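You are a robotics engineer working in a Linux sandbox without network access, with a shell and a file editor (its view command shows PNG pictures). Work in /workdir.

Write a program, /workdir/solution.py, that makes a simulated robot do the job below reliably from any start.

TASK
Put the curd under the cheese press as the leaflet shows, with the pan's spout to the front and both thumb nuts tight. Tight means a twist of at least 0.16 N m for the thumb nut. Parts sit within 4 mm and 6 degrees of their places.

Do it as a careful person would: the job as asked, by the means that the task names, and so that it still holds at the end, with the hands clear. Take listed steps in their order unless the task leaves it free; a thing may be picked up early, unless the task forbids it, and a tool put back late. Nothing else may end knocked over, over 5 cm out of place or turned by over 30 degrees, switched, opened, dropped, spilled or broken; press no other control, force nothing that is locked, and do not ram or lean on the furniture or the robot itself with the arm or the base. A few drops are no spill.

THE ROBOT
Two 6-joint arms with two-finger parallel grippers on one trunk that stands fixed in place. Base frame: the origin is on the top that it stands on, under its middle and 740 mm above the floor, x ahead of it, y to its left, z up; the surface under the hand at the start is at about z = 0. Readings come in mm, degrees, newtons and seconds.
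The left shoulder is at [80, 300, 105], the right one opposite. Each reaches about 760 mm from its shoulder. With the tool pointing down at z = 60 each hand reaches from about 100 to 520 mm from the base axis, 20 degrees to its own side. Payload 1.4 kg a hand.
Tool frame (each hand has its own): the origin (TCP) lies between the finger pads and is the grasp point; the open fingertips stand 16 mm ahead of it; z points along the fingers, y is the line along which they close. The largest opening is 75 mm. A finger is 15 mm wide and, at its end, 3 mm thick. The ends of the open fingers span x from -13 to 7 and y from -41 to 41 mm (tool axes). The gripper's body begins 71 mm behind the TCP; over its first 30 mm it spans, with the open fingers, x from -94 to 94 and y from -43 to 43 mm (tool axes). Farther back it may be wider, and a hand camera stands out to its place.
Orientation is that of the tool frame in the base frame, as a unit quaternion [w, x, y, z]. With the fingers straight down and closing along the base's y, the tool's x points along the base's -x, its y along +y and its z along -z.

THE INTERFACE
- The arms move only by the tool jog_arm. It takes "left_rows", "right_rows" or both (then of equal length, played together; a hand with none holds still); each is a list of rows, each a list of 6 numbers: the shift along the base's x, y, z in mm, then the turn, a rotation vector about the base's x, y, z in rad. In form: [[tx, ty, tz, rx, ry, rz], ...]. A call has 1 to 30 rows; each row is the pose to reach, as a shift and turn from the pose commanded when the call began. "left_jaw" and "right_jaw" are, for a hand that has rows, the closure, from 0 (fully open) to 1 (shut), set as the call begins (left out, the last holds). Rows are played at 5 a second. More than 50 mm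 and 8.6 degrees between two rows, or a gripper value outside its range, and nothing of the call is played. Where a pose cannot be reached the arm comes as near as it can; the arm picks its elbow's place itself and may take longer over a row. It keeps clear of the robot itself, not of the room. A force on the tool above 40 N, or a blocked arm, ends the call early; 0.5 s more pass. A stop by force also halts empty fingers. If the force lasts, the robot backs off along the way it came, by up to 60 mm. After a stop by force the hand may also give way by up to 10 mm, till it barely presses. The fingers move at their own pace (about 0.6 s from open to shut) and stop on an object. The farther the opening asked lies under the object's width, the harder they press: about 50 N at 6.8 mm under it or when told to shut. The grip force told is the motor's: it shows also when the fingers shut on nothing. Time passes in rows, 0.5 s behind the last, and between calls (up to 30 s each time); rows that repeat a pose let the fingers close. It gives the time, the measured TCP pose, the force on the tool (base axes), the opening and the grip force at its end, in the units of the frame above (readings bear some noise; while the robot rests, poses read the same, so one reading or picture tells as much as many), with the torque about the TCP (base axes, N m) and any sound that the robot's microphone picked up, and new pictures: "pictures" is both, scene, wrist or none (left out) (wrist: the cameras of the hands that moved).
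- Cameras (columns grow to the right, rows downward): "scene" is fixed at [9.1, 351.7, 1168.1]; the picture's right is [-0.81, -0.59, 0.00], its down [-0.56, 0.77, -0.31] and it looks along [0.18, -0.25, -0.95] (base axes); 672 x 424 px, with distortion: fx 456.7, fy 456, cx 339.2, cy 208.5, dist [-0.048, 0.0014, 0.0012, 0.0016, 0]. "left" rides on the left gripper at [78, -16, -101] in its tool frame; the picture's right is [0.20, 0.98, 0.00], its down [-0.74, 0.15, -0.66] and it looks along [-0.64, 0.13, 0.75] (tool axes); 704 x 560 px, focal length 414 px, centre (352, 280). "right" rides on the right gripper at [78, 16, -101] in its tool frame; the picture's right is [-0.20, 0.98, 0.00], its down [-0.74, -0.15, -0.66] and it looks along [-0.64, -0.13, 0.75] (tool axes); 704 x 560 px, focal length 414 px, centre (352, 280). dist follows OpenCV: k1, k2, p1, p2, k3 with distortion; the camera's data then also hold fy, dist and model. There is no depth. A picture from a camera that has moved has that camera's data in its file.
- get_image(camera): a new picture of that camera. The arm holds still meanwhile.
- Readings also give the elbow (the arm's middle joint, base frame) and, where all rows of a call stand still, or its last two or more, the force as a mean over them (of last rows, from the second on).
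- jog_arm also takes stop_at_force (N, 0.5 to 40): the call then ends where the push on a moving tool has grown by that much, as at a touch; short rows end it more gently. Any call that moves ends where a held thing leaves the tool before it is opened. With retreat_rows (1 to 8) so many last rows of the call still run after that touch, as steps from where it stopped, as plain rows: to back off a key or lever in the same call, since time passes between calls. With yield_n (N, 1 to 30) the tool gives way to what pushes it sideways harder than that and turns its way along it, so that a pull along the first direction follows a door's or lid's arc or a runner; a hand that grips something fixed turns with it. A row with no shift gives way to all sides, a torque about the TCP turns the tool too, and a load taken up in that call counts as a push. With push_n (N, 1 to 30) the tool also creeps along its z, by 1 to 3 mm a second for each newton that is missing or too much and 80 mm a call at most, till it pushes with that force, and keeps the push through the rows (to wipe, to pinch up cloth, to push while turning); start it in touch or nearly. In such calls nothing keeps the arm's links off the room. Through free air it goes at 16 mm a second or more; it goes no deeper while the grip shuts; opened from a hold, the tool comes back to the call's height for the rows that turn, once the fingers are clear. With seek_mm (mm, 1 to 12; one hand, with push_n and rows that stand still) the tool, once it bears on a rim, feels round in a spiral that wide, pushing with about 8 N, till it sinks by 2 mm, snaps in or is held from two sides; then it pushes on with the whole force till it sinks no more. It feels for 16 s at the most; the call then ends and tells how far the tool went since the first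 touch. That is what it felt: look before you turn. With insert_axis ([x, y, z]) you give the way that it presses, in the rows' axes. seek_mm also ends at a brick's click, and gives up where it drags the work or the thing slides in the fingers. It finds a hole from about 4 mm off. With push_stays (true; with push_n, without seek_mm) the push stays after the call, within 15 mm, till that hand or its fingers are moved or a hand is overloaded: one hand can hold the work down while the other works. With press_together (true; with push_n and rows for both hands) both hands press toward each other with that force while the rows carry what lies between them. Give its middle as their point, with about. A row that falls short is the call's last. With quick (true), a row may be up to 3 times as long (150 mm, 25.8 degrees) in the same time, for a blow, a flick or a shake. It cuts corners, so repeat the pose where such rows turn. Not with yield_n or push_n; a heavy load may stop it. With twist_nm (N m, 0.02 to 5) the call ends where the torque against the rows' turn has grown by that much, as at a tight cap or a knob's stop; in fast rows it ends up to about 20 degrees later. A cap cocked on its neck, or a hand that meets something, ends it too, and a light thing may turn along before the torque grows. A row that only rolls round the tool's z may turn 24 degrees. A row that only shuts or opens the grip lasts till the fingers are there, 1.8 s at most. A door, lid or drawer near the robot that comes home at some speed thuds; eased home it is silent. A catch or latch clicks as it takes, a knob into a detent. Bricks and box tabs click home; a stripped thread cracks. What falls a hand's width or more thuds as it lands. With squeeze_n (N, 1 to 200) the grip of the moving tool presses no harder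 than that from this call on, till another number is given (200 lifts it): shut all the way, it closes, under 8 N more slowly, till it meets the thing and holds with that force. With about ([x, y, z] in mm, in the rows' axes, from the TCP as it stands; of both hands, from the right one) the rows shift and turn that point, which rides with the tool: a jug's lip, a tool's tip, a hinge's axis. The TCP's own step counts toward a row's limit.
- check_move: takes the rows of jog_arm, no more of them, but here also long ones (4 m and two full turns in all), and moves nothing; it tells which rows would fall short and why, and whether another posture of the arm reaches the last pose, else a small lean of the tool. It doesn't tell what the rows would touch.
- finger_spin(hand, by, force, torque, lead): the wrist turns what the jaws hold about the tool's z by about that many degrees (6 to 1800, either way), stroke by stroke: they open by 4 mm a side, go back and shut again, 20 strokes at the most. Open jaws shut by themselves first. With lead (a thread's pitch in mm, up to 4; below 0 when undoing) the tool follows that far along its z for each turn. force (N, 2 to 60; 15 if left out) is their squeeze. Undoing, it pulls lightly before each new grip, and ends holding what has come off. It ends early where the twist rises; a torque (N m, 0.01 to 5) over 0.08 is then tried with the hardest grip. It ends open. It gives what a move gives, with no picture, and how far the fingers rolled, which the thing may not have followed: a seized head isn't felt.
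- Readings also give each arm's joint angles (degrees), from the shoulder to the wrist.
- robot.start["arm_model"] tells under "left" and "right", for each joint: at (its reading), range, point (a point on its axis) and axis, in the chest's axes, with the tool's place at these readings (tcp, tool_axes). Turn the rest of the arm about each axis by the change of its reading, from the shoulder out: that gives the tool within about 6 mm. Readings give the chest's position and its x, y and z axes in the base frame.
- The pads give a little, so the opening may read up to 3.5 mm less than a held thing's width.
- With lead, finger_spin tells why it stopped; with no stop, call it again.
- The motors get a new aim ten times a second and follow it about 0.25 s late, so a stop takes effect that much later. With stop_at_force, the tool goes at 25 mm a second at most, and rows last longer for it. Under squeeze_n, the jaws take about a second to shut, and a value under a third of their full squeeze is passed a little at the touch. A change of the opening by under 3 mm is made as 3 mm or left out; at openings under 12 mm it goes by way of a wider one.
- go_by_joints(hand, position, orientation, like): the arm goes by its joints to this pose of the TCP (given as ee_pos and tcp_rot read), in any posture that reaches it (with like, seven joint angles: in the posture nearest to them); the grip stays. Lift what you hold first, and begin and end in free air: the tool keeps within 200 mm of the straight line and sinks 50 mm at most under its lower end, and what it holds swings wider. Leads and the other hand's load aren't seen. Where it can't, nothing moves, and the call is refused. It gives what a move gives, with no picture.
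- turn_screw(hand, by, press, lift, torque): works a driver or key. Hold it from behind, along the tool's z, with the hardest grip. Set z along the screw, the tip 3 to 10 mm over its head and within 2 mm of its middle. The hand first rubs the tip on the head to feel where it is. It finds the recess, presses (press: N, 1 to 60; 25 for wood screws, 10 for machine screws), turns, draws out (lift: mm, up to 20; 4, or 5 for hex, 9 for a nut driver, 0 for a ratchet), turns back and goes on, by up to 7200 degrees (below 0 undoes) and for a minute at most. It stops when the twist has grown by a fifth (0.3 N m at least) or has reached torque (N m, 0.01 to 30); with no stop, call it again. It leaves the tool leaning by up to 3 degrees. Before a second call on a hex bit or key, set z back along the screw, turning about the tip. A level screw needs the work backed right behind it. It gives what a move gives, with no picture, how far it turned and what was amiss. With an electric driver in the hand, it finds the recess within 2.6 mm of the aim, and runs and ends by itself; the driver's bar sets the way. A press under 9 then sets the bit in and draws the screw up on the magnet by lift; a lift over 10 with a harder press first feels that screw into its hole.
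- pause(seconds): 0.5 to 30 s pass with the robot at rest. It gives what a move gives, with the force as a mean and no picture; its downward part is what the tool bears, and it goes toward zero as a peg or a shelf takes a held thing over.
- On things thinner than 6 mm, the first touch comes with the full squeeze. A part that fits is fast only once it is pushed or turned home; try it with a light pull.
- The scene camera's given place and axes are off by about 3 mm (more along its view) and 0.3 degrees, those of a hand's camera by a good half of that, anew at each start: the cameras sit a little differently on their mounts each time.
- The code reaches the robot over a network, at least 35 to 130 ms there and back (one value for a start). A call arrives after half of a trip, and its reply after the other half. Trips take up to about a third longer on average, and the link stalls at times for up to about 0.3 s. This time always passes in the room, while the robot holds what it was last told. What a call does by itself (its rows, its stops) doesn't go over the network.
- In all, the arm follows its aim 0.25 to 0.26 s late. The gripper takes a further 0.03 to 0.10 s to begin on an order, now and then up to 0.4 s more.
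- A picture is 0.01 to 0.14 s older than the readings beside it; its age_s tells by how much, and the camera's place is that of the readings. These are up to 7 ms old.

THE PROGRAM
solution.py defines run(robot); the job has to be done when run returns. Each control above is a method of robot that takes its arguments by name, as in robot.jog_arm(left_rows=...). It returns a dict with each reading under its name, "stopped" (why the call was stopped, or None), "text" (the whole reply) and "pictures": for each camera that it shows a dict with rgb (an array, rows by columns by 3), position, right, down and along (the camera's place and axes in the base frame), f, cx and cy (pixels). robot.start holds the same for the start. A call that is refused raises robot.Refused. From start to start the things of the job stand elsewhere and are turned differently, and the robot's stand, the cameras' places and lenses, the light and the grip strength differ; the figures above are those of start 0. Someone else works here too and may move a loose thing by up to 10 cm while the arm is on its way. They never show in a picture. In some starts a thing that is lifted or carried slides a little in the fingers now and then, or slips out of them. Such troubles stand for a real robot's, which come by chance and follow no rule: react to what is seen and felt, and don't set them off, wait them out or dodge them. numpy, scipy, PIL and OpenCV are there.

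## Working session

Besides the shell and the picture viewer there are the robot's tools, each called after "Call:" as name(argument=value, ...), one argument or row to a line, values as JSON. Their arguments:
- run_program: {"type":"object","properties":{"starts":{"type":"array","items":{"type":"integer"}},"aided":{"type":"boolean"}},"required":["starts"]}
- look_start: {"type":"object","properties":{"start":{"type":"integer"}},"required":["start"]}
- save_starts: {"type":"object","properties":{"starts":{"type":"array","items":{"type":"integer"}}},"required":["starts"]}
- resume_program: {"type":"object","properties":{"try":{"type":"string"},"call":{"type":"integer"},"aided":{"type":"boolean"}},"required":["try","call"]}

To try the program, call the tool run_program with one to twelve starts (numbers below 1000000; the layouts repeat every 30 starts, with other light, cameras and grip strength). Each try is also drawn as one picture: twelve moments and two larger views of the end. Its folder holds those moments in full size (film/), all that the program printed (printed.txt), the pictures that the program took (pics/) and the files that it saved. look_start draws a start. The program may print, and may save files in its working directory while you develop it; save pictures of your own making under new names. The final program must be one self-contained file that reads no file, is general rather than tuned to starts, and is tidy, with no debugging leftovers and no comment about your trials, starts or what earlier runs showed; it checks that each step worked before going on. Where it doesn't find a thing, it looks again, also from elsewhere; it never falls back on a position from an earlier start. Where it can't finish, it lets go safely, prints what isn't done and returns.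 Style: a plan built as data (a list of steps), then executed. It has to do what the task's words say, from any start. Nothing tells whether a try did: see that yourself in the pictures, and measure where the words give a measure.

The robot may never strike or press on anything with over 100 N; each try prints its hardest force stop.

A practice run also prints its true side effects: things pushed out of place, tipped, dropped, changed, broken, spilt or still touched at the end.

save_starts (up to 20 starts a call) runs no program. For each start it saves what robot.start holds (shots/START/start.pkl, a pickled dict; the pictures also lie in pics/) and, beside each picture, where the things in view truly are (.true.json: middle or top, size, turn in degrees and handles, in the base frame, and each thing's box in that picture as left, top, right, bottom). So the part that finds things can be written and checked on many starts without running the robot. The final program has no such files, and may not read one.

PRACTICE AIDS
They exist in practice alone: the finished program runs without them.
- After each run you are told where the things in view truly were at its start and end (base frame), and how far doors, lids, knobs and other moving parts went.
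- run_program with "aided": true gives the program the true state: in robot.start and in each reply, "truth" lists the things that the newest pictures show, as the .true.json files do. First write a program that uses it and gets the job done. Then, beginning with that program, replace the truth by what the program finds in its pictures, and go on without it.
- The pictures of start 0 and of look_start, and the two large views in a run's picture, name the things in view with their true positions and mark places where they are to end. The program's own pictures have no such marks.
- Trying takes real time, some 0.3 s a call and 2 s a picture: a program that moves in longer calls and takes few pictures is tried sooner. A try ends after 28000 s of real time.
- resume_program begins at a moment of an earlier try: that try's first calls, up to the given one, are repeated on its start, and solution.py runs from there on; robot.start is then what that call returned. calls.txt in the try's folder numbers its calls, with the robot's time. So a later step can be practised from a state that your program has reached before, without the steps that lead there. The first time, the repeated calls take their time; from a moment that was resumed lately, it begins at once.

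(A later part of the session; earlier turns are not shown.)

```bash
cd /workdir/dev; ls; wc -l src/*; cat build.py; cat src/a_geom.py src/b_parts.py
```

```text
Ms.pkl
Ms2.pkl
base.py
build.py
crops.pkl
ed.py
hard.pkl
kin.py
lib.py
m0.png
m1.png
m2.png
m3.png
m4.png
mont.py
plan.sh
press.pkl
press30.pkl
rep.sh
shape.py
sight.pkl
sight0.pkl
springviews.pkl
src
src_c3
src_c5
survey.py
t1.py
t10.py
t11.py
t12.py
t13.py
t14.py
t15.py
t16.py
t17.py
t18.py
t19.py
t2.py
t20.py
t21.py
t22.py
t23.py
t24.py
t25.py
t26.py
t27.py
t28.py
t29.py
t3.py
t30.py
t31.py
t32.py
t33.py
t34.py
t35.py
t36.py
t37.py
t38.py
t39.py
t4.py
t40.py
t41.py
t42.py
t43.py
t44.py
t45.py
t46.py
t47.py
t48.py
t49.py
t5.py
t50.py
t51.py
t52.py
t53.py
t54.py
t55.py
t56.py
t57.py
t58.py
t59.py
t6.py
t60.py
t61.py
t62.py
t63.py
t7.py
t8.py
t9.py
v.png
v2.png
vis0.py
vis1.py
x_exp.py
x_log.py
x_photo.py
x_run.py
x_survey.py
  237 src/a_geom.py
  119 src/b_parts.py
  177 src/c_arm.py
  238 src/d_vision.py
  168 src/e_find.py
  194 src/f_cell.py
  131 src/g_watch.py
  261 src/h_work.py
  349 src/i_build.py
 1874 total
"""build.py [extra files...] [checkpoint.pkl]: concatenate src + extras into solution.py"""
import glob,sys,os
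ck=[a for a in sys.argv[1:] if a.endswith('.pkl')]; ex=[a for a in sys.argv[1:] if a.endswith('.py')]
parts=[open(f).read() for f in sorted(glob.glob('/workdir/dev/src/*.py'))+ex]
if ex: parts.append(f'\nRESUME={os.path.abspath(ck[0]) if ck else None!r}\n')
open('/workdir/solution.py','w').write(''.join(parts).rstrip()+'\n')
"""Assemble the cheese press: pan, mould, follower, cross bar, two springs, two thumb nuts.

The parts are found in the scene picture and measured by fitting their outlines to the hand
cameras' pictures. The press is fixed, so it also serves to calibrate both arms.
Lengths are in mm and angles in radians; poses are 4 x 4 matrices.
"""
import re
from collections import namedtuple
from functools import cache, cached_property

import cv2
import numpy as np
from numpy.linalg import inv, norm
from scipy.ndimage import map_coordinates
from scipy.optimize import least_squares
from scipy.sparse.csgraph import dijkstra
from scipy.spatial.transform import Rotation

DEG = np.pi / 180
RNG = np.random.default_rng(0)


class Trouble(Exception):
    """An action did not work out; the step it belongs to may be tried again."""


# ---------------------------------------------------------------- geometry

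def unit(v):
    return v / np.maximum(norm(v, axis=-1, keepdims=True), 1e-9)


def wrap(angle):
    return (angle + np.pi) % (2 * np.pi) - np.pi


def turn(axis, angle):
    """Poses that turn about the x (0), y (1) or z (2) axis."""
    T = np.tile(np.eye(4), np.shape(angle) + (1, 1))
    i, j = (axis + 1) % 3, (axis + 2) % 3
    T[..., i, i] = T[..., j, j] = np.cos(angle)
    T[..., j, i] = np.sin(angle)
    T[..., i, j] = -np.sin(angle)
    return T


def shift(x=0.0, y=0.0, z=0.0):
    p = np.stack(np.broadcast_arrays(x, y, z), -1)
    T = np.tile(np.eye(4), p.shape[:-1] + (1, 1))
    T[..., :3, 3] = p
    return T


def upright(state):
    """Poses of (x, y, z, yaw)."""
    x, y, z, yaw = np.moveaxis(np.asarray(state, float), -1, 0)
    return shift(x, y, z) @ turn(2, yaw)


def state_of(T):
    return np.r_[T[:3, 3], np.arctan2(T[1, 0] - T[0, 1], T[0, 0] + T[1, 1])]


def twist(x):
    """Poses of (shift, rotation vector)."""
    x = np.asarray(x, float)
    T = shift(*np.moveaxis(x[..., :3], -1, 0))
    R = Rotation.from_rotvec(x[..., 3:].reshape(-1, 3)).as_matrix()
    T[..., :3, :3] = R.reshape(x.shape[:-1] + (3, 3))
    return T


def untwist(T):
    r = Rotation.from_matrix(T[..., :3, :3].reshape(-1, 3, 3)).as_rotvec()
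    return np.concatenate([T[..., :3, 3], r.reshape(T.shape[:-2] + (3,))], -1)


def carry_over(T):
    """The matrix that turns small motions of the frame T into those of the frame it is given in."""
    return untwist(T @ twist(1e-5 * np.eye(6)) @ inv(T)).T / 1e-5


def step_between(A, B):
    """Shift and turn from pose A to pose B, in the base's axes."""
    step = untwist(B @ inv(A))
    step[..., :3] = B[..., :3, 3] - A[..., :3, 3]
    return step


def stepped(T, step):
    S = twist(step)
    out = S @ T
    out[..., :3, 3] = T[..., :3, 3] + S[..., :3, 3]
    return out


def moved(T, points):
    return points @ np.swapaxes(T[..., :3, :3], -1, -2) + T[..., None, :3, 3]


def lean_of(T):
    return np.arccos(np.clip(T[2, 2], -1, 1))


def spread(mm, degrees):
    """Covariance of a pose from its standard deviations."""
    return np.diag(np.r_[np.broadcast_to(mm, 3), np.broadcast_to(degrees, 3) * DEG] ** 2)


def spaced(length, step, least=1):
    n = max(least, int(length / step))
    return (np.arange(n) + 0.5) / n


def ball_hits(balls, eye, points):
    """Which of the points lie behind one of the balls (x, y, z, radius)."""
    rays = points - eye
    length = norm(rays, axis=1)[:, None]
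    centres = balls[:, :3] - eye
    along = rays @ centres.T / length
    miss = (centres ** 2).sum(1) - along ** 2
    return ((miss < balls[:, 3] ** 2) & (along > -balls[:, 3]) & (along < length)).any(1)


class Box:
    """A block with rounded edges; `axes` names the edge directions that show in pictures."""

    def __init__(self, x, y, z, bevel=0.0, frame=np.eye(4), axes=(0, 1, 2)):
        span = np.sort(np.array([x, y, z], float), axis=1)
        self.frame = frame @ shift(*span.mean(1))
        self.back = inv(self.frame)
        self.half = (span[:, 1] - span[:, 0]) / 2
        self.bevel, self.axes = bevel, axes

    def outline(self, eye, step):
        eye, I = moved(self.back, eye[None])[0], np.eye(3)
        for a in self.axes:
            b, c = (a + 1) % 3, (a + 2) % 3
            along = (2 * spaced(2 * self.half[a], step) - 1)[:, None] * I[a] * self.half[a]
            for u, v in ((I[b], I[c]), (I[b], -I[c]), (-I[b], I[c]), (-I[b], -I[c])):
                facing = int(eye @ u > self.half[b]) + int(eye @ v > self.half[c])
                if not facing:
                    continue
                core = (u + v) * (self.half - self.bevel)
                out = unit(u + v)
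                if facing == 1:
                    side = unit(np.cross(I[a], eye - core))
                    out = side * np.sign(side @ out)
                points = moved(self.frame, along + core + out * self.bevel)
                yield points, np.tile(self.frame[:3, a], (len(points), 1))

    def hides(self, eye, points, end):
        start = moved(self.back, eye[None])
        rays = moved(self.back, points) - start + 1e-9
        half = self.half - 0.35 - 0.6 * self.bevel
        a, b = (-half - start) / rays, (half - start) / rays
        return np.minimum(a, b).max(1).clip(0) < np.minimum(np.maximum(a, b).min(1), end)

    def distance(self, points):
        d = abs(moved(self.back, points)) - self.half
        return norm(d.clip(0), axis=-1) + d.max(-1).clip(None, 0)

    def fill(self, step):
        axes = [np.linspace(-h, h, int(2 * h / step) + 2) for h in self.half]
        return moved(self.frame, np.stack(np.meshgrid(*axes), -1).reshape(-1, 3))


class Cylinder:
    """An upright cylinder or tube; of no height, it is a ring drawn on a face."""

    def __init__(self, radius, z, at=(0, 0), bore=0.0, bevel=0.0, rims=(0, 1), sides=True, creases=True):
        self.radius, self.z, self.bore, self.bevel, self.creases = radius, z, bore, bevel, creases
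        self.centre = np.array([*at, 0.0])
        self.flat = z[0] == z[1]
        self.rims, self.sides = ((1,), False) if self.flat else (rims, sides)

    def outline(self, eye, step):
        eye, up = eye - self.centre, np.array([0, 0, 1.0])
        a = 2 * np.pi * spaced(2 * np.pi * self.radius, step, 12)
        radial = np.c_[np.cos(a), np.sin(a), 0 * a]
        tangent = np.cross(up, radial)
        for rim in self.rims:
            face = up * (2 * rim - 1)
            core = radial * (self.radius - self.bevel) + up * self.z[rim] - face * self.bevel
            wall, lid = ((eye - core) * radial).sum(1) > 0, (eye - core) @ face > 0
            out, side = unit(radial + face), unit(np.cross(tangent, eye - core))
            side *= np.sign((side * out).sum(1))[:, None]
            points = core + np.where((wall != lid)[:, None], side, out) * self.bevel
            shown = lid if self.flat else wall | lid if self.creases else wall != lid
            yield points[shown] + self.centre, tangent[shown]
            if self.bore and self.creases and lid.all():
                yield radial * self.bore + up * self.z[rim] + self.centre, tangent
        away = np.hypot(eye[0], eye[1])
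        if self.sides and away > 1.5 * self.radius:
            height = self.z[1] - self.z[0]
            z = (self.z[0] + height * spaced(height, step))[:, None] * up
            for sign in (-1, 1):
                a = np.arctan2(eye[1], eye[0]) + sign * np.arccos(self.radius / away)
                foot = self.centre + self.radius * np.array([np.cos(a), np.sin(a), 0])
                yield foot + z, np.tile(up, (len(z), 1))

    def hides(self, eye, points, end):
        if self.flat:
            return np.zeros(len(points), bool)
        start, rays = eye - self.centre, points - eye + 1e-9
        a, b = (rays[:, :2] ** 2).sum(1), rays[:, :2] @ start[:2]

        def crossing(radius):
            root = np.sqrt((b * b - a * (start[:2] @ start[:2] - radius ** 2)).clip(0))
            return (-b - root) / a, (-b + root) / a

        skin = 0.35 + 0.6 * self.bevel
        ends = (np.array([[self.z[0] + skin], [self.z[1] - skin]]) - start[2]) / rays[:, 2]
        enter, leave = crossing(self.radius - skin)
        enter = np.maximum(ends.min(0), enter).clip(0)
        leave = np.minimum(np.minimum(ends.max(0), leave), end)
        hit = enter < leave
        if self.bore:
            first, last = crossing(self.bore + 0.35)
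            hit &= (enter < first) | (last < leave)
        return hit

    def distance(self, points):
        p = points - self.centre
        r = np.hypot(p[..., 0], p[..., 1])
        side = np.maximum(r - self.radius, self.bore - r) if self.bore else r - self.radius
        lid = np.maximum(self.z[0] - p[..., 2], p[..., 2] - self.z[1])
        return np.hypot(side.clip(0), lid.clip(0)) + np.maximum(side, lid).clip(None, 0)

    def fill(self, step):
        a = 2 * np.pi * spaced(2 * np.pi * self.radius, step, 8)
        ring = np.c_[np.cos(a), np.sin(a), 0 * a] * self.radius
        levels = np.linspace(*self.z, int((self.z[1] - self.z[0]) / (2 * step)) + 2)
        foot = np.vstack([ring[::2] / 2, [0, 0, 0]]) + [0, 0, self.z[0]]
        return np.vstack([foot] + [ring + [0, 0, z] for z in levels]) + self.centre


# ---------------------------------------------------------------- the things
# Each has its origin under its middle. Assembled, all share the press's axes: the rods stand
# on the y axis and the front is toward -x.

ROD_Y, ROD_TOP, THREAD_FOOT = 95.0, 197.6, 169.6
DECK, BRACKETS, PAN_FLOOR, LUGS = 22.0, 6.0, 4.0, 6.0
CURD_TOP, MOULD_RIM, BOSS_TOP = 55.0, 82.0, 49.0
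BAR_HEIGHT, SPRING_HEIGHT, NUT_HEIGHT = 20.0, 30.0, 14.0
SIGNS = (1, -1)


def press_solids():
    solids = [Box((-72, 72), (-125, 125), (0, DECK), 3.5)]
    for s in SIGNS:
        at = (0, s * ROD_Y)
        solids += [Cylinder(7, (DECK, DECK + 5), at, rims=(), sides=False),
                   Cylinder(3.95, (DECK + 6, THREAD_FOOT), at, rims=(1,)),
                   Cylinder(3.65, (THREAD_FOOT, ROD_TOP - 2), at, rims=()),
                   Cylinder(3.1, (ROD_TOP - 2, ROD_TOP), at, bevel=0.3, rims=(1,))]
        for t in SIGNS:
            z = (DECK, DECK + BRACKETS)
            solids += [Cylinder(4.5, (DECK + 0.1,) * 2, (t * 56, s * 110)),
                       Box((t * 59, t * 67), (s * 47, s * 65), z, 0.7, axes=(0, 1)),
                       Box((t * 41, t * 67), (s * 65, s * 73), z, 0.7, axes=(0, 1))]
    return solids


def pan_solids():
    solids = [Box((-58, 58), (-64, 64), (0, PAN_FLOOR), axes=()),
              Box((-84, -58), (-12.8, 12.8), (0, PAN_FLOOR), 0.4, axes=(1,)),
              Box((55, 58), (-64, 64), (0, 19.8), 0.4, axes=(1, 2))]
    for s in SIGNS:
        solids += [Box((-58, 58), (s * 61, s * 64), (0, 19.8), 0.4, axes=(0,)),
                   Box((-58, -55), (s * 10.2, s * 64), (0, 19.8), 0.4, axes=(1, 2)),
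                   Box((-84, -58), (s * 10.2, s * 12.8), (0, 11.3), 0.4, axes=(0,))]
    for k in range(6):
        lug = turn(2, (30 + 60 * k) * DEG)
        solids.append(Box((46.3, 49.4), (-7.6, 7.6), (PAN_FLOOR, PAN_FLOOR + LUGS), 0.4, lug, (0, 1)))
    return solids


def leaflet_solids():
    board = shift(-96, 0, 0) @ turn(1, 28 * DEG)
    return [Box((0, 3), (-210, 210), (0, 300), frame=board),
            Box((-90, 96), (-200, 200), (0, 4), axes=())]


SOLIDS = {
    "press": press_solids(),
    "leaflet": leaflet_solids(),
    "pan": pan_solids(),
    "mould": [Cylinder(45.1, (0, MOULD_RIM), bore=42), Cylinder(41.9, (2, CURD_TOP), rims=(1,), sides=False)],
    "follower": [Cylinder(41, (0, 12.2)), Cylinder(21, (12.2, BOSS_TOP)), Cylinder(5, (BOSS_TOP, 60), rims=())],
    "bar": [Box((-15, 15), (-115, 115), (0, BAR_HEIGHT))]
           + [Cylinder(r, (BAR_HEIGHT,) * 2, (0, y)) for r, y in ((4.6, ROD_Y), (5.6, 0), (4.6, -ROD_Y))],
    "spring": [Cylinder(8.0, (0, SPRING_HEIGHT), bore=5.5, bevel=1.5, creases=False)],
    "nut": [Cylinder(14.9, (5, NUT_HEIGHT), bore=4.2, bevel=0.5), Cylinder(8.7, (0, 5), rims=(0,))],
}
ROUND = ("mould", "follower", "spring", "nut")
AWAY = shift(z=-1000)
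FIELD_STEP, FIELD_MARGIN = 5.0, 60.0


@cache
def body_of(kind):
    """A hundred points spread over a kind of thing."""
    points = np.vstack([solid.fill(8) for solid in SOLIDS[kind]])
    chosen, gaps = [], norm(points, axis=1) + 1000
    for _ in range(100):
        chosen.append(points[gaps.argmax()])
        gaps = np.minimum(gaps, norm(points - chosen[-1], axis=1))
    return np.array(chosen)


@cache
def field_of(kind):
    """Distances to a kind of thing on a grid around it, and the grid's corners."""
    low, high = body_of(kind).min(0) - FIELD_MARGIN, body_of(kind).max(0) + FIELD_MARGIN
    axes = [np.arange(a, b + FIELD_STEP, FIELD_STEP) for a, b in zip(low, high)]
    grid = np.stack(np.meshgrid(*axes, indexing="ij"), -1)
    return np.min([solid.distance(grid) for solid in SOLIDS[kind]], axis=0), low, high


class Thing:
    """A thing and where it is: in the base frame or, while `holder` has it, in that tool's.

    Once it is mounted on the press, `place` tells where.
    """

    def __init__(self, kind, pose):
        self.kind, self.pose, self.solids = kind, pose, SOLIDS[kind]
        self.holder = self.place = None
        self.body = body_of(kind)
        self.size = norm(self.body, axis=1).max()

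    @property
    def world(self):
        return self.holder.tool @ self.pose if self.holder else self.pose

    def outline(self, eye, step):
        """Points and directions of the edges that face an eye, all in the thing's own frame."""
        pieces = [piece for s in self.solids for piece in s.outline(eye, step)]
        points, tangents = (np.vstack(column) for column in zip(*pieces))
        shown = ~self.hides(eye, points)
        return points[shown], tangents[shown]

    def hides(self, eye, points):
        end = 1 - 1 / norm(points - eye, axis=1)
        return np.any([s.hides(eye, points, end) for s in self.solids], axis=0)

    def distance(self, points):
        field, low, high = field_of(self.kind)
        local = moved(inv(self.world), points.reshape(-1, 3))
        inside = local.clip(low, high)
        beyond = norm(local - inside, axis=1)
        d, near = np.full(len(local), FIELD_MARGIN), beyond < FIELD_MARGIN
        d[near] = map_coordinates(field, (inside[near] - low).T / FIELD_STEP, order=1, mode="nearest")
        return np.where(beyond > 0, np.hypot(d, beyond), d).reshape(points.shape[:-1])
```

```bash
cd /workdir/dev; cat src/c_arm.py src/d_vision.py
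```

```text
# ---------------------------------------------------------------- the arms

SIDES = {"left": 1, "right": -1}
UPPER_ARM, FOREARM, FOREARM_BEND, WRIST = 264.0, 252.2, 13.77 * DEG, 74.0
WRIST_TO_TCP = shift(44, 0, 166.3)
JOINT_RANGE = np.array([[-148, 173], [-88, 118], [20, 175], [-88, 88], [2, 178], [-118, 118]]) * DEG
JOINT_REACH = np.array([400, 400, 350, 240, 170, 110])
JOINT_STIFFNESS = np.array([80, 80, 80, 20, 10, 10]) * 1000.0
MAX_OPENING = 75.0
LEFT_CAMERA = np.array([[0.2030, -0.7388, -0.6426, 77.7], [0.9792, 0.1529, 0.1334, -16.1],
                        [-0.0003, -0.6564, 0.7544, -101.25], [0, 0, 0, 1]])
# A finger as rows of balls: height along the tool's z, thickness, places along its x.
FINGER_BALLS = [(14, 3.5, (-5, 0, 6)), (8, 5, (-10, -2, 6)), (0, 7, (-16, -5, 5)), (-10, 9, (-24, -10, 4)),
                (-22, 13, (-34, -16, 3)), (-36, 18, (-46, -22, 2)), (-56, 25, (-82, -54, -27, 0))]
TIP_BALLS = 24
HAND_BALLS = np.array([(x, y, -72, 16) for x in (-80, -54, -27, 0) for y in (-28, 0, 28)]
                      + [(-44, 0, z, 33) for z in (-105, -135, -165)]
                      + [(10, -3, -112, 9), (28, -6, -111, 9), (46, -10, -110, 9), (64, -13, -109, 9),
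                         (87, -17, -108, 21)], float)
UPPER_ARM_BALLS = [(0, 0, z, 38) for z in (10, 50, 95, 140, 185, 225)]
COLUMN_BALLS = [(0, 0, z, 56) for z in (-80, -35, 5)]
FIXTURE_BALLS = np.array([(-3, 0, 15, 55)] + [(-3 - 0.4 * z, 0, z, 38) for z in range(60, 700, 40)]
                         + [(60, s * 300, z, 52) for s in SIGNS for z in (25, 70, 110)]
                         + [(x, s * y, 6, 15) for s in SIGNS for x in (39, 60, 81) for y in range(215, 390, 21)], float)
# What an arm's readings leave out: joint offsets (6), sag per N m (4), the camera's seat on its
# mount (6) and the shift and tilt of the arm's foot (5).
ERROR_MEAN = np.r_[np.array([0, 0.25, 0, 0, 0, 0, 0.05, 0.11, 0.2, 0.6]) * DEG, np.zeros(9), 0.2 * DEG, -DEG]
ERROR_SPREAD = np.r_[np.array([0.6, 0.5, 0.7, 2.6, 1.8, 3, 0.03, 0.06, 0.12, 0.25]) * DEG,
                     np.full(3, 1.3), np.full(3, 0.2 * DEG), 15, 8, 5, 0.35 * DEG, 0.35 * DEG]
WORKING_POSTURE = np.array([15, 26, 75, 79, 90, 0]) * DEG


def tool_pointing(yaw, tilt):
    """Fingers down, then tilted away from the camera, toward the direction `yaw`."""
    return turn(2, yaw) @ turn(1, np.pi - tilt)


def hand_balls(side, opening):
    fingers = [(x, s * (opening + thick) / 2, z, thick / 2)
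               for z, thick, row in FINGER_BALLS for x in row for s in SIGNS]
    return np.vstack([fingers, HAND_BALLS * [1, side, 1, 1]])


class Arm:
    """One arm's kinematics, its calibration and its last readings."""

    def __init__(self, hand):
        self.hand, self.side = hand, SIDES[hand]
        self.root = shift(60, 300 * self.side, 105)
        self.mount = np.diag([1, self.side, 1, 1]) @ LEFT_CAMERA @ np.diag([self.side, 1, 1, 1])
        self.error = ERROR_MEAN.copy()
        self.fix, self.trim = np.eye(4), np.zeros(6)
        self.load, self.bearing, self.held_at = None, 0.0, 0.0
        self.way_out, self.spread_to, self.stalls = None, MAX_OPENING, []
        self.aim = self.reading = self.q = self.opening = self.force = self.torque = None

    def read(self, reply):
        w, *xyz = reply[self.hand + "_tcp_rot"]
        self.reading = twist(np.r_[reply[self.hand + "_ee_pos"], Rotation.from_quat([*xyz, w]).as_rotvec()])
        self.q = self.solve(self.reading)
        if np.isnan(self.q).any():
            self.q = np.delete(reply[self.hand + "_joint angles"], 2) * DEG
        self.opening = reply[self.hand + "_opening"]
        self.force = np.array(reply[self.hand + "_ft_force"])
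        self.torque = np.array(reply[self.hand + "_wrist_torque"])

    def take(self, thing, weight):
        thing.holder, thing.pose = self, inv(self.tool) @ thing.pose
        self.load, self.bearing, self.held_at = thing, weight, self.opening

    def drop(self):
        thing, self.load = self.load, None
        thing.pose, thing.holder = thing.world, None
        return thing

    def chain(self, q):
        """Frames of the shoulder, elbow, forearm's end, wrist and tool."""
        q = np.moveaxis(np.asarray(q), -1, 0)
        shoulder = self.root @ turn(2, -self.side * q[0]) @ shift(20) @ turn(1, q[1])
        elbow = shoulder @ shift(z=UPPER_ARM) @ turn(1, q[2] - FOREARM_BEND)
        end = elbow @ shift(z=FOREARM) @ turn(1, q[3] + FOREARM_BEND)
        wrist = end @ shift(z=WRIST)
        tool = wrist @ turn(0, -self.side * (q[4] - np.pi / 2)) @ turn(2, -self.side * q[5]) @ WRIST_TO_TCP
        return shoulder, elbow, end, wrist, tool

    def solve(self, T):
        """Joint angles of tool poses; NaN where out of reach."""
        w = (inv(self.root) @ T @ inv(WRIST_TO_TCP))[..., :3, 3]
        swing = np.arctan2(w[..., 1], w[..., 0])
        M = turn(2, -swing) @ T
        pitch = np.arctan2(M[..., 0, 2], M[..., 2, 2]) % (2 * np.pi)
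        r = np.hypot(w[..., 0], w[..., 1]) - 20 - WRIST * np.sin(pitch)
        z = w[..., 2] - WRIST * np.cos(pitch)
        cosine = (r * r + z * z - UPPER_ARM ** 2 - FOREARM ** 2) / (2 * UPPER_ARM * FOREARM)
        bend = np.arccos(np.where(abs(cosine) < 0.995, cosine, np.nan))
        lift = np.arctan2(r, z) - np.arctan2(FOREARM * np.sin(bend), UPPER_ARM + FOREARM * np.cos(bend))
        return np.stack([-self.side * swing, lift, bend + FOREARM_BEND, pitch - lift - bend - FOREARM_BEND,
                         np.pi / 2 + self.side * np.arcsin(M[..., 1, 2].clip(-1, 1)),
                         -self.side * np.arctan2(M[..., 1, 0], M[..., 1, 1])], -1)

    def slack(self, q, error):
        """True joint angles less the read ones."""
        frames = self.chain(q)
        joints = [f[..., :3, 3] for f in frames[:4]]
        hand = (frames[4] @ shift(-34, 0, -96))[..., :3, 3]
        weights = [((joints[0] + joints[1]) / 2, 14), ((joints[1] + joints[2]) / 2, 10), (joints[3], 6), (hand, 8)]
        axes = [frames[0][..., :3, 1]] * 3 + [-self.side * frames[3][..., :3, 0]]
        slack = np.zeros(np.shape(q)) + error[:6]
        for j, axis in enumerate(axes):
            lever = sum((p - joints[j]) * newtons / 1000 for p, newtons in weights[j:])
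            slack[..., j + 1] += error[6 + j] * (lever[..., 0] * axis[..., 1] - lever[..., 1] * axis[..., 0])
        return slack

    def foot(self, error):
        return self.root @ twist(np.r_[error[16:19], self.side * error[19], error[20], 0]) @ inv(self.root)

    def model(self, q, error):
        return self.foot(error) @ self.chain(q + self.slack(q, error))[4]

    def lens(self, error):
        return self.mount @ twist(error[10:16])

    def tool_at(self, q):
        return self.model(q, self.error) @ self.fix

    def joints_for(self, T):
        """The readings at which the tool truly has these poses."""
        q = self.solve(inv(self.foot(self.error)) @ T @ inv(self.fix))
        return q - self.slack(q - self.error[:6], self.error)

    @property
    def tool(self):
        return self.tool_at(self.q)

    def command(self, q):
        """The aim that brings the soft joints to these readings while they bear the load."""
        if self.load:
            probes = q[..., None, :] + 1e-5 * np.vstack([np.zeros(6), np.eye(6)])
            heights = (self.chain(probes)[4] @ self.load.pose)[..., 2, 3]
            q = q + self.bearing * (heights[..., 1:] - heights[..., :1]) / 1e-5 / JOINT_STIFFNESS
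        return stepped(self.chain(q)[4], self.trim)

    @staticmethod
    def room(q):
        """How far the joints are from their ends."""
        return np.nan_to_num(np.minimum(q - JOINT_RANGE[:, 0], JOINT_RANGE[:, 1] - q).min(-1), nan=-1.0)

    def balls(self, q, opening):
        """Balls (x, y, z, radius) that cover the hand, the forearm and the upper arm."""
        shoulder, elbow, end, wrist, tool = self.chain(q + self.slack(q, self.error))
        covers = [(tool @ self.fix, hand_balls(self.side, opening)),
                  (wrist, [(-62, 0, 0, 40), (0, 0, -WRIST, 44)]),
                  (elbow, [(-58 + 0.23 * z, 0, z, 38) for z in (20, 65, 110, 155, 200)] + [(0, 0, 0, 48)]),
                  (shoulder, UPPER_ARM_BALLS)]
        return [moved_balls(self.foot(self.error) @ frame, local) for frame, local in covers]

    def cover(self):
        return np.vstack(self.balls(self.q, self.opening) + [moved_balls(self.root, COLUMN_BALLS)])


def joint_distance(a, b):
    return norm((a - b) * JOINT_REACH, axis=-1)


def moved_balls(T, balls):
    balls = np.array(balls, float)
    centres = moved(T, balls[:, :3])
    return np.concatenate([centres, np.broadcast_to(balls[:, 3:], centres[..., :1].shape)], -1)


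def ball_gap(a, b):
    """The least gap between two sets of balls."""
    b = np.swapaxes(b, -1, -2)
    squares = (a[..., :3] ** 2).sum(-1, keepdims=True) + (b[..., :3, :] ** 2).sum(-2, keepdims=True)
    return (np.sqrt(abs(squares - 2 * a[..., :3] @ b[..., :3, :])) - a[..., 3:] - b[..., 3:, :]).min((-1, -2))


# ---------------------------------------------------------------- pictures

# The fingers in the left camera's picture, turned half round: x, y when open, x, y when shut.
FINGER_OUTLINES = np.array([
    [[235, 326, 344, 347], [245, 325, 354, 346], [255, 301, 362, 322], [269, 108, 376, 115], [269, 0, 376, 0],
     [42, 0, 125, 0], [42, 56, 222, 66], [94, 150, 244, 177], [202, 273, 317, 293]],
    [[465, 367, 346, 347], [475, 367, 356, 347], [524, 316, 375, 295], [691, 199, 469, 177], [720, 160, 480, 136],
     [642, 45, 552, 132], [642, 0, 600, 0], [522, 0, 352, 0], [522, 77, 352, 110]]], float)
HAND_PICTURE, HAND_FOCAL = (560, 704), 413.5
CHANNELS = np.array([[1 / 3, 1 / 3, 1 / 3], [1, 0, -1], [-0.5, 1, -0.5]], np.float32)
DIRECTIONS, SPRING_BLUR = 8, 2.2


def free_of_fingers(side, opening):
    rows, columns = HAND_PICTURE
    mask = np.zeros(HAND_PICTURE, np.uint8)
    share = opening / MAX_OPENING
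    for finger in FINGER_OUTLINES:
        corners = [columns - 1, rows - 1] - (finger[:, :2] * share + finger[:, 2:] * (1 - share))
        cv2.fillPoly(mask, [corners.round().astype(np.int32)], 1)
    mask[rows - 125:] = 1
    return cv2.dilate(mask, np.ones((15, 15), np.uint8))[:, ::side] == 0


def disc(size):
    return cv2.getStructuringElement(cv2.MORPH_ELLIPSE, (size, size))


def sample(image, pixels):
    flat = pixels.reshape(-1, 2).astype(np.float32)
    grid = np.vstack([flat, np.zeros((-len(flat) % 1024, 2), np.float32)]).reshape(-1, 1024, 2)
    values = cv2.remap(image, grid, None, cv2.INTER_LINEAR, borderMode=cv2.BORDER_REPLICATE)
    return values.reshape(-1, *image.shape[2:])[:len(flat)].reshape(pixels.shape[:-1] + image.shape[2:])


def look_up(image, pixels, *layer):
    u = (pixels[..., 0] + 0.5).astype(int).clip(0, image.shape[1] - 1)
    v = (pixels[..., 1] + 0.5).astype(int).clip(0, image.shape[0] - 1)
    return image[(v, u, *layer)]


class View:
    """A picture, the camera that took it and the robot's parts that may be in the way."""

    def __init__(self, picture, arm, blockers, q=None):
        self.rgb, self.arm, self.blockers = picture["rgb"], arm, blockers
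        self.focal = np.array([picture["f"], picture.get("fy", picture["f"])])
        self.centre = np.array([picture["cx"], picture["cy"]]) - 0.5
        self.distortion = picture.get("dist")
        self.free = np.zeros(self.rgb.shape[:2], bool)
        self.free[3:-3, 3:-3] = True
        self.fixed = np.c_[picture["right"], picture["down"], picture["along"], picture["position"]]
        self.fixed = twist(untwist(np.vstack([self.fixed, [0, 0, 0, 1]])))
        if arm:
            self.q = arm.q if q is None else q
            self.free &= free_of_fingers(arm.side, arm.opening)
        self.responses = {}

    @property
    def camera(self):
        return self.arm.tool_at(self.q) @ self.arm.lens(self.arm.error) if self.arm else self.fixed

    @cached_property
    def colours(self):
        """Brightness and two colour differences."""
        return cv2.GaussianBlur(self.rgb.astype(np.float32), (0, 0), 0.8) @ CHANNELS.T

    @cached_property
    def level(self):
        return cv2.GaussianBlur(self.colours[..., 0], (0, 0), 6) + 25

    @cached_property
    def busy(self):
        """Bright where the picture is grey and full of fine detail, as on a coil spring."""
        brightness = self.colours[..., 0] + 15
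        tint = cv2.GaussianBlur(norm(self.colours[..., 1:], axis=2) / brightness, (0, 0), 1.5)
        gx, gy = (cv2.Sobel(np.log(brightness), cv2.CV_32F, *d) / 8 for d in ((1, 0), (0, 1)))
        detail = (np.hypot(gx, gy) / 0.055 - 0.36).clip(0, 1) / (1 + (tint / 0.43) ** 4)
        blobs = cv2.morphologyEx(cv2.morphologyEx(detail, cv2.MORPH_CLOSE, disc(5)), cv2.MORPH_OPEN, disc(11))
        return (cv2.GaussianBlur(cv2.erode(blobs, np.ones((3, 3))), (0, 0), 1) * self.level / 2)[..., None]

    def pixels(self, points):
        """Where points, given in the camera's frame, show."""
        p = points[..., :2] / np.maximum(points[..., 2:], 1)
        if self.distortion is not None:
            k1, k2, p1, p2, k3 = self.distortion
            x, y = p[..., 0], p[..., 1]
            r = np.minimum(x * x + y * y, 2)
            gain = 1 + r * (k1 + r * (k2 + r * k3))
            p = np.stack([x * gain + 2 * p1 * x * y + p2 * (r + 2 * x * x),
                          y * gain + 2 * p2 * x * y + p1 * (r + 2 * y * y)], -1)
        return p * self.focal + self.centre

    def project(self, points):
        return self.pixels(moved(inv(self.camera), points))

    def sees(self, points, things):
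        """Which points of the base frame are in the picture and not behind anything."""
        eye = self.camera[:3, 3]
        seen = look_up(self.free, self.project(points)) & ~ball_hits(self.blockers, eye, points)
        for thing in things:
            back = inv(thing.world)
            near = seen & ball_hits(np.r_[thing.world[:3, 3], thing.size][None], eye, points + 4 * (points - eye))
            if near.any():
                seen[near] = ~thing.hides(moved(back, eye[None])[0], moved(back, points[near]))
        return seen

    def edges_of(self, thing, things=(), spacing=3.5):
        """The thing's visible edge points, with their pixels and their normals in the picture."""
        relative = inv(self.camera) @ thing.world
        step = spacing * max(norm(relative[:3, 3]) - thing.size / 2, 80) / self.focal[0]
        points, tangents = thing.outline(inv(relative)[:3, 3], step)
        seen = self.sees(moved(thing.world, points), [t for t in things if t is not thing])
        points, tangents = points[seen], tangents[seen]
        pixels = self.pixels(moved(relative, points))
        along = unit(self.pixels(moved(relative, points + 0.2 * tangents)) - pixels)
        return points, pixels, along[:, ::-1] * [1, -1]

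    def crossings(self, thing, pixels, normals, reach):
        """Offsets and strengths of the picture's edges along each normal."""
        offsets = np.arange(-reach - 1, reach + 1.01, 0.5)
        line = pixels[:, None] + normals[:, None] * offsets[:, None]
        sideways = (normals[:, ::-1] * [1, -1])[:, None]
        image = self.busy if thing.kind == "spring" else self.colours
        profile = sum(sample(image, line + sideways * s) for s in (-1.2, 0, 1.2)) / 3
        slope = norm(profile[:, 2:] - profile[:, :-2], axis=-1) / look_up(self.level, pixels)[:, None]
        a, b, c = slope[:, :-2], slope[:, 1:-1], slope[:, 2:]
        peak = (b >= a) & (b > c) & (b > 0.02) & look_up(self.free, line[:, 2:-2])
        return offsets[2:-2] + 0.25 * (a - c) / np.minimum(a - 2 * b + c, -1e-6), np.where(peak, b, 0)

    def response(self, tolerance, busy):
        """For each direction, how much of an edge there is within `tolerance` pixels."""
        if (tolerance, busy) not in self.responses:
            gx, gy = (np.atleast_3d(cv2.Sobel(self.busy if busy else self.colours, cv2.CV_32F, *d)) / 8
                      for d in ((1, 0), (0, 1)))
            xx, yy, xy = (cv2.GaussianBlur((a * b).sum(2), (0, 0), 0.8) for a, b in ((gx, gx), (gy, gy), (gx, gy)))
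            contrast = np.hypot(xx - yy, 2 * xy) + 1e-6
            strength = (np.sqrt(contrast) / self.level / 0.06 - 0.25).clip(0, 1) * self.free
            layers = []
            for angle in np.arange(DIRECTIONS, dtype=np.float32) * 2 * np.pi / DIRECTIONS:
                agreement = 0.5 + ((xx - yy) * np.cos(angle) / 2 + xy * np.sin(angle)) / contrast
                layers.append(cv2.dilate(strength * cv2.pow(agreement, 6), disc(tolerance + 1)))
            self.responses[tolerance, busy] = cv2.GaussianBlur(np.dstack(layers), (0, 0), tolerance / 2)
        return self.responses[tolerance, busy]

    def match(self, pixels, normals, tolerance, busy):
        """Mean edge response of outlines; the part that is out of sight counts as a poor match."""
        layer = np.round(np.arctan2(normals[..., 1], normals[..., 0]) / np.pi * DIRECTIONS).astype(int)
        values = look_up(self.response(tolerance, busy), pixels, layer % DIRECTIONS)
        return np.where(look_up(self.free, pixels), values, 0.2).mean(-1)


def search(views, things, frame, covariance, around=(), count=5000):
    """The motion of `frame`, within its covariance, that brings the things' outlines onto the most edges."""
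    outlines = []
    for view in views:
        edges = [(thing, *view.edges_of(thing, around, 5)) for thing in things]
        points = np.vstack([moved(inv(frame) @ thing.world, points) for thing, points, _, _ in edges])
        keep = RNG.permutation(len(points))[:200 // len(views) + 20]
        if len(keep) >= 8:
            outlines.append((view, inv(view.camera) @ frame, points[keep], np.vstack([e[3] for e in edges])[keep]))
    if not outlines:
        return np.eye(4)
    root, busy = np.linalg.cholesky(covariance), things[0].kind == "spring"
    slopes = np.vstack([pixel_slopes(*outline) for outline in outlines]) @ root
    draws = RNG.normal(size=(count, 6)) * 1.3
    for tolerance in (8, 4, 2):
        motions = twist(draws @ root.T)
        score = np.mean([view.match(view.pixels(moved(relative @ motions, points)), normals, tolerance, busy)
                         for view, relative, points, normals in outlines], axis=0) - 0.002 * (draws ** 2).sum(1)
        best = draws[np.argsort(-score)[:30]]
        scatter = inv(np.eye(6) * 4 + slopes.T @ slopes / len(slopes) / (0.35 * tolerance) ** 2 * 3)
        draws = np.repeat(best, 70, axis=0) + RNG.multivariate_normal(np.zeros(6), scatter, 2100)
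    return twist(root @ best[0])


def pixel_slopes(view, relative, points, normals):
    """How far edge points move along their normals for each way that their thing can move."""
    probes = view.pixels(moved(relative @ twist(np.vstack([np.zeros(6), 1e-5 * np.eye(6)])), points))
    return ((probes[1:] - probes[0]) * normals).sum(-1).T / 1e-5


def fit(views, loose, known=(), around=(), reaches=(6, 4, 3, 2)):
    """Adjust things and arms so that the things' outlines lie on the pictures' edges.

    `loose` maps each thing or arm that may be adjusted to its covariance and to the pose that it
    is expected at. The `known` things are outlined as well; those `around` only hide others.
    Returns the share of each thing's outline that found an edge, and each adjusted pose's covariance.
    """
    def get(item):
        return item.fix if isinstance(item, Arm) else item.pose

    def put(item, pose):
        setattr(item, "fix" if isinstance(item, Arm) else "pose", pose)

    blocks = {item: slice(6 * k, 6 * k + 6) for k, item in enumerate(loose)}
    things = list(dict.fromkeys([t for t in loose if isinstance(t, Thing)] + list(known)))
    prior = np.zeros((6 * len(loose),) * 2)
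    for item, (covariance, _) in loose.items():
        prior[blocks[item], blocks[item]] = inv(covariance)
    for reach in reaches:
        rows = []
        for view in views:
            for thing in things:
                points, pixels, normals = view.edges_of(thing, {*things, *around})
                if len(points) < 4:
                    continue
                slopes = pixel_slopes(view, inv(view.camera) @ thing.world, points, normals)
                jacobian = np.zeros((len(points), len(prior)))
                if thing in loose:
                    jacobian[:, blocks[thing]] += slopes
                for arm, sign in ((thing.holder, 1), (view.arm, -1)):
                    if arm in loose:
                        tool = arm.tool_at(view.q) if arm is view.arm else arm.tool
                        jacobian[:, blocks[arm]] += sign * slopes @ carry_over(inv(thing.world) @ tool)
                offsets, strengths = view.crossings(thing, pixels, normals, reach)
                blur = SPRING_BLUR if thing.kind == "spring" else 1
                rows.append((jacobian / blur, offsets / blur, strengths, [thing] * len(points)))
        if not rows:
            return {thing: 0.0 for thing in things}, {item: c for item, (c, _) in loose.items()}
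        jacobian, offsets, strengths, owners = (np.concatenate(column) for column in zip(*rows))
        drift = np.concatenate([untwist(inv(expected) @ get(item)) for item, (_, expected) in loose.items()])
        x, every = np.zeros(len(prior)), np.arange(len(jacobian))
        for width in np.linspace(reach / 2 + 0.5, 0.8, 6):
            nearness = 1 / (1 + ((offsets - (jacobian @ x)[:, None]) / width) ** 2)
            merit = (strengths / 0.12).clip(0, 1) * nearness
            pick = merit.argmax(1)
            weight = (merit * nearness)[every, pick]
            information = jacobian.T @ (jacobian * weight[:, None]) * 0.3 + prior
            x = np.linalg.solve(information, jacobian.T @ (weight * offsets[every, pick]) * 0.3 - prior @ drift)
        for item, block in blocks.items():
            put(item, get(item) @ twist(x[block]))
    found = ((abs(offsets - (jacobian @ x)[:, None]) < 1.2) & (strengths > 0.035)).any(1)
    shares = {thing: found[owners == thing].sum() / max((owners == thing).sum(), 25) for thing in things}
    posterior = inv(information)
    return shares, {item: posterior[block, block] for item, block in blocks.items()}
```

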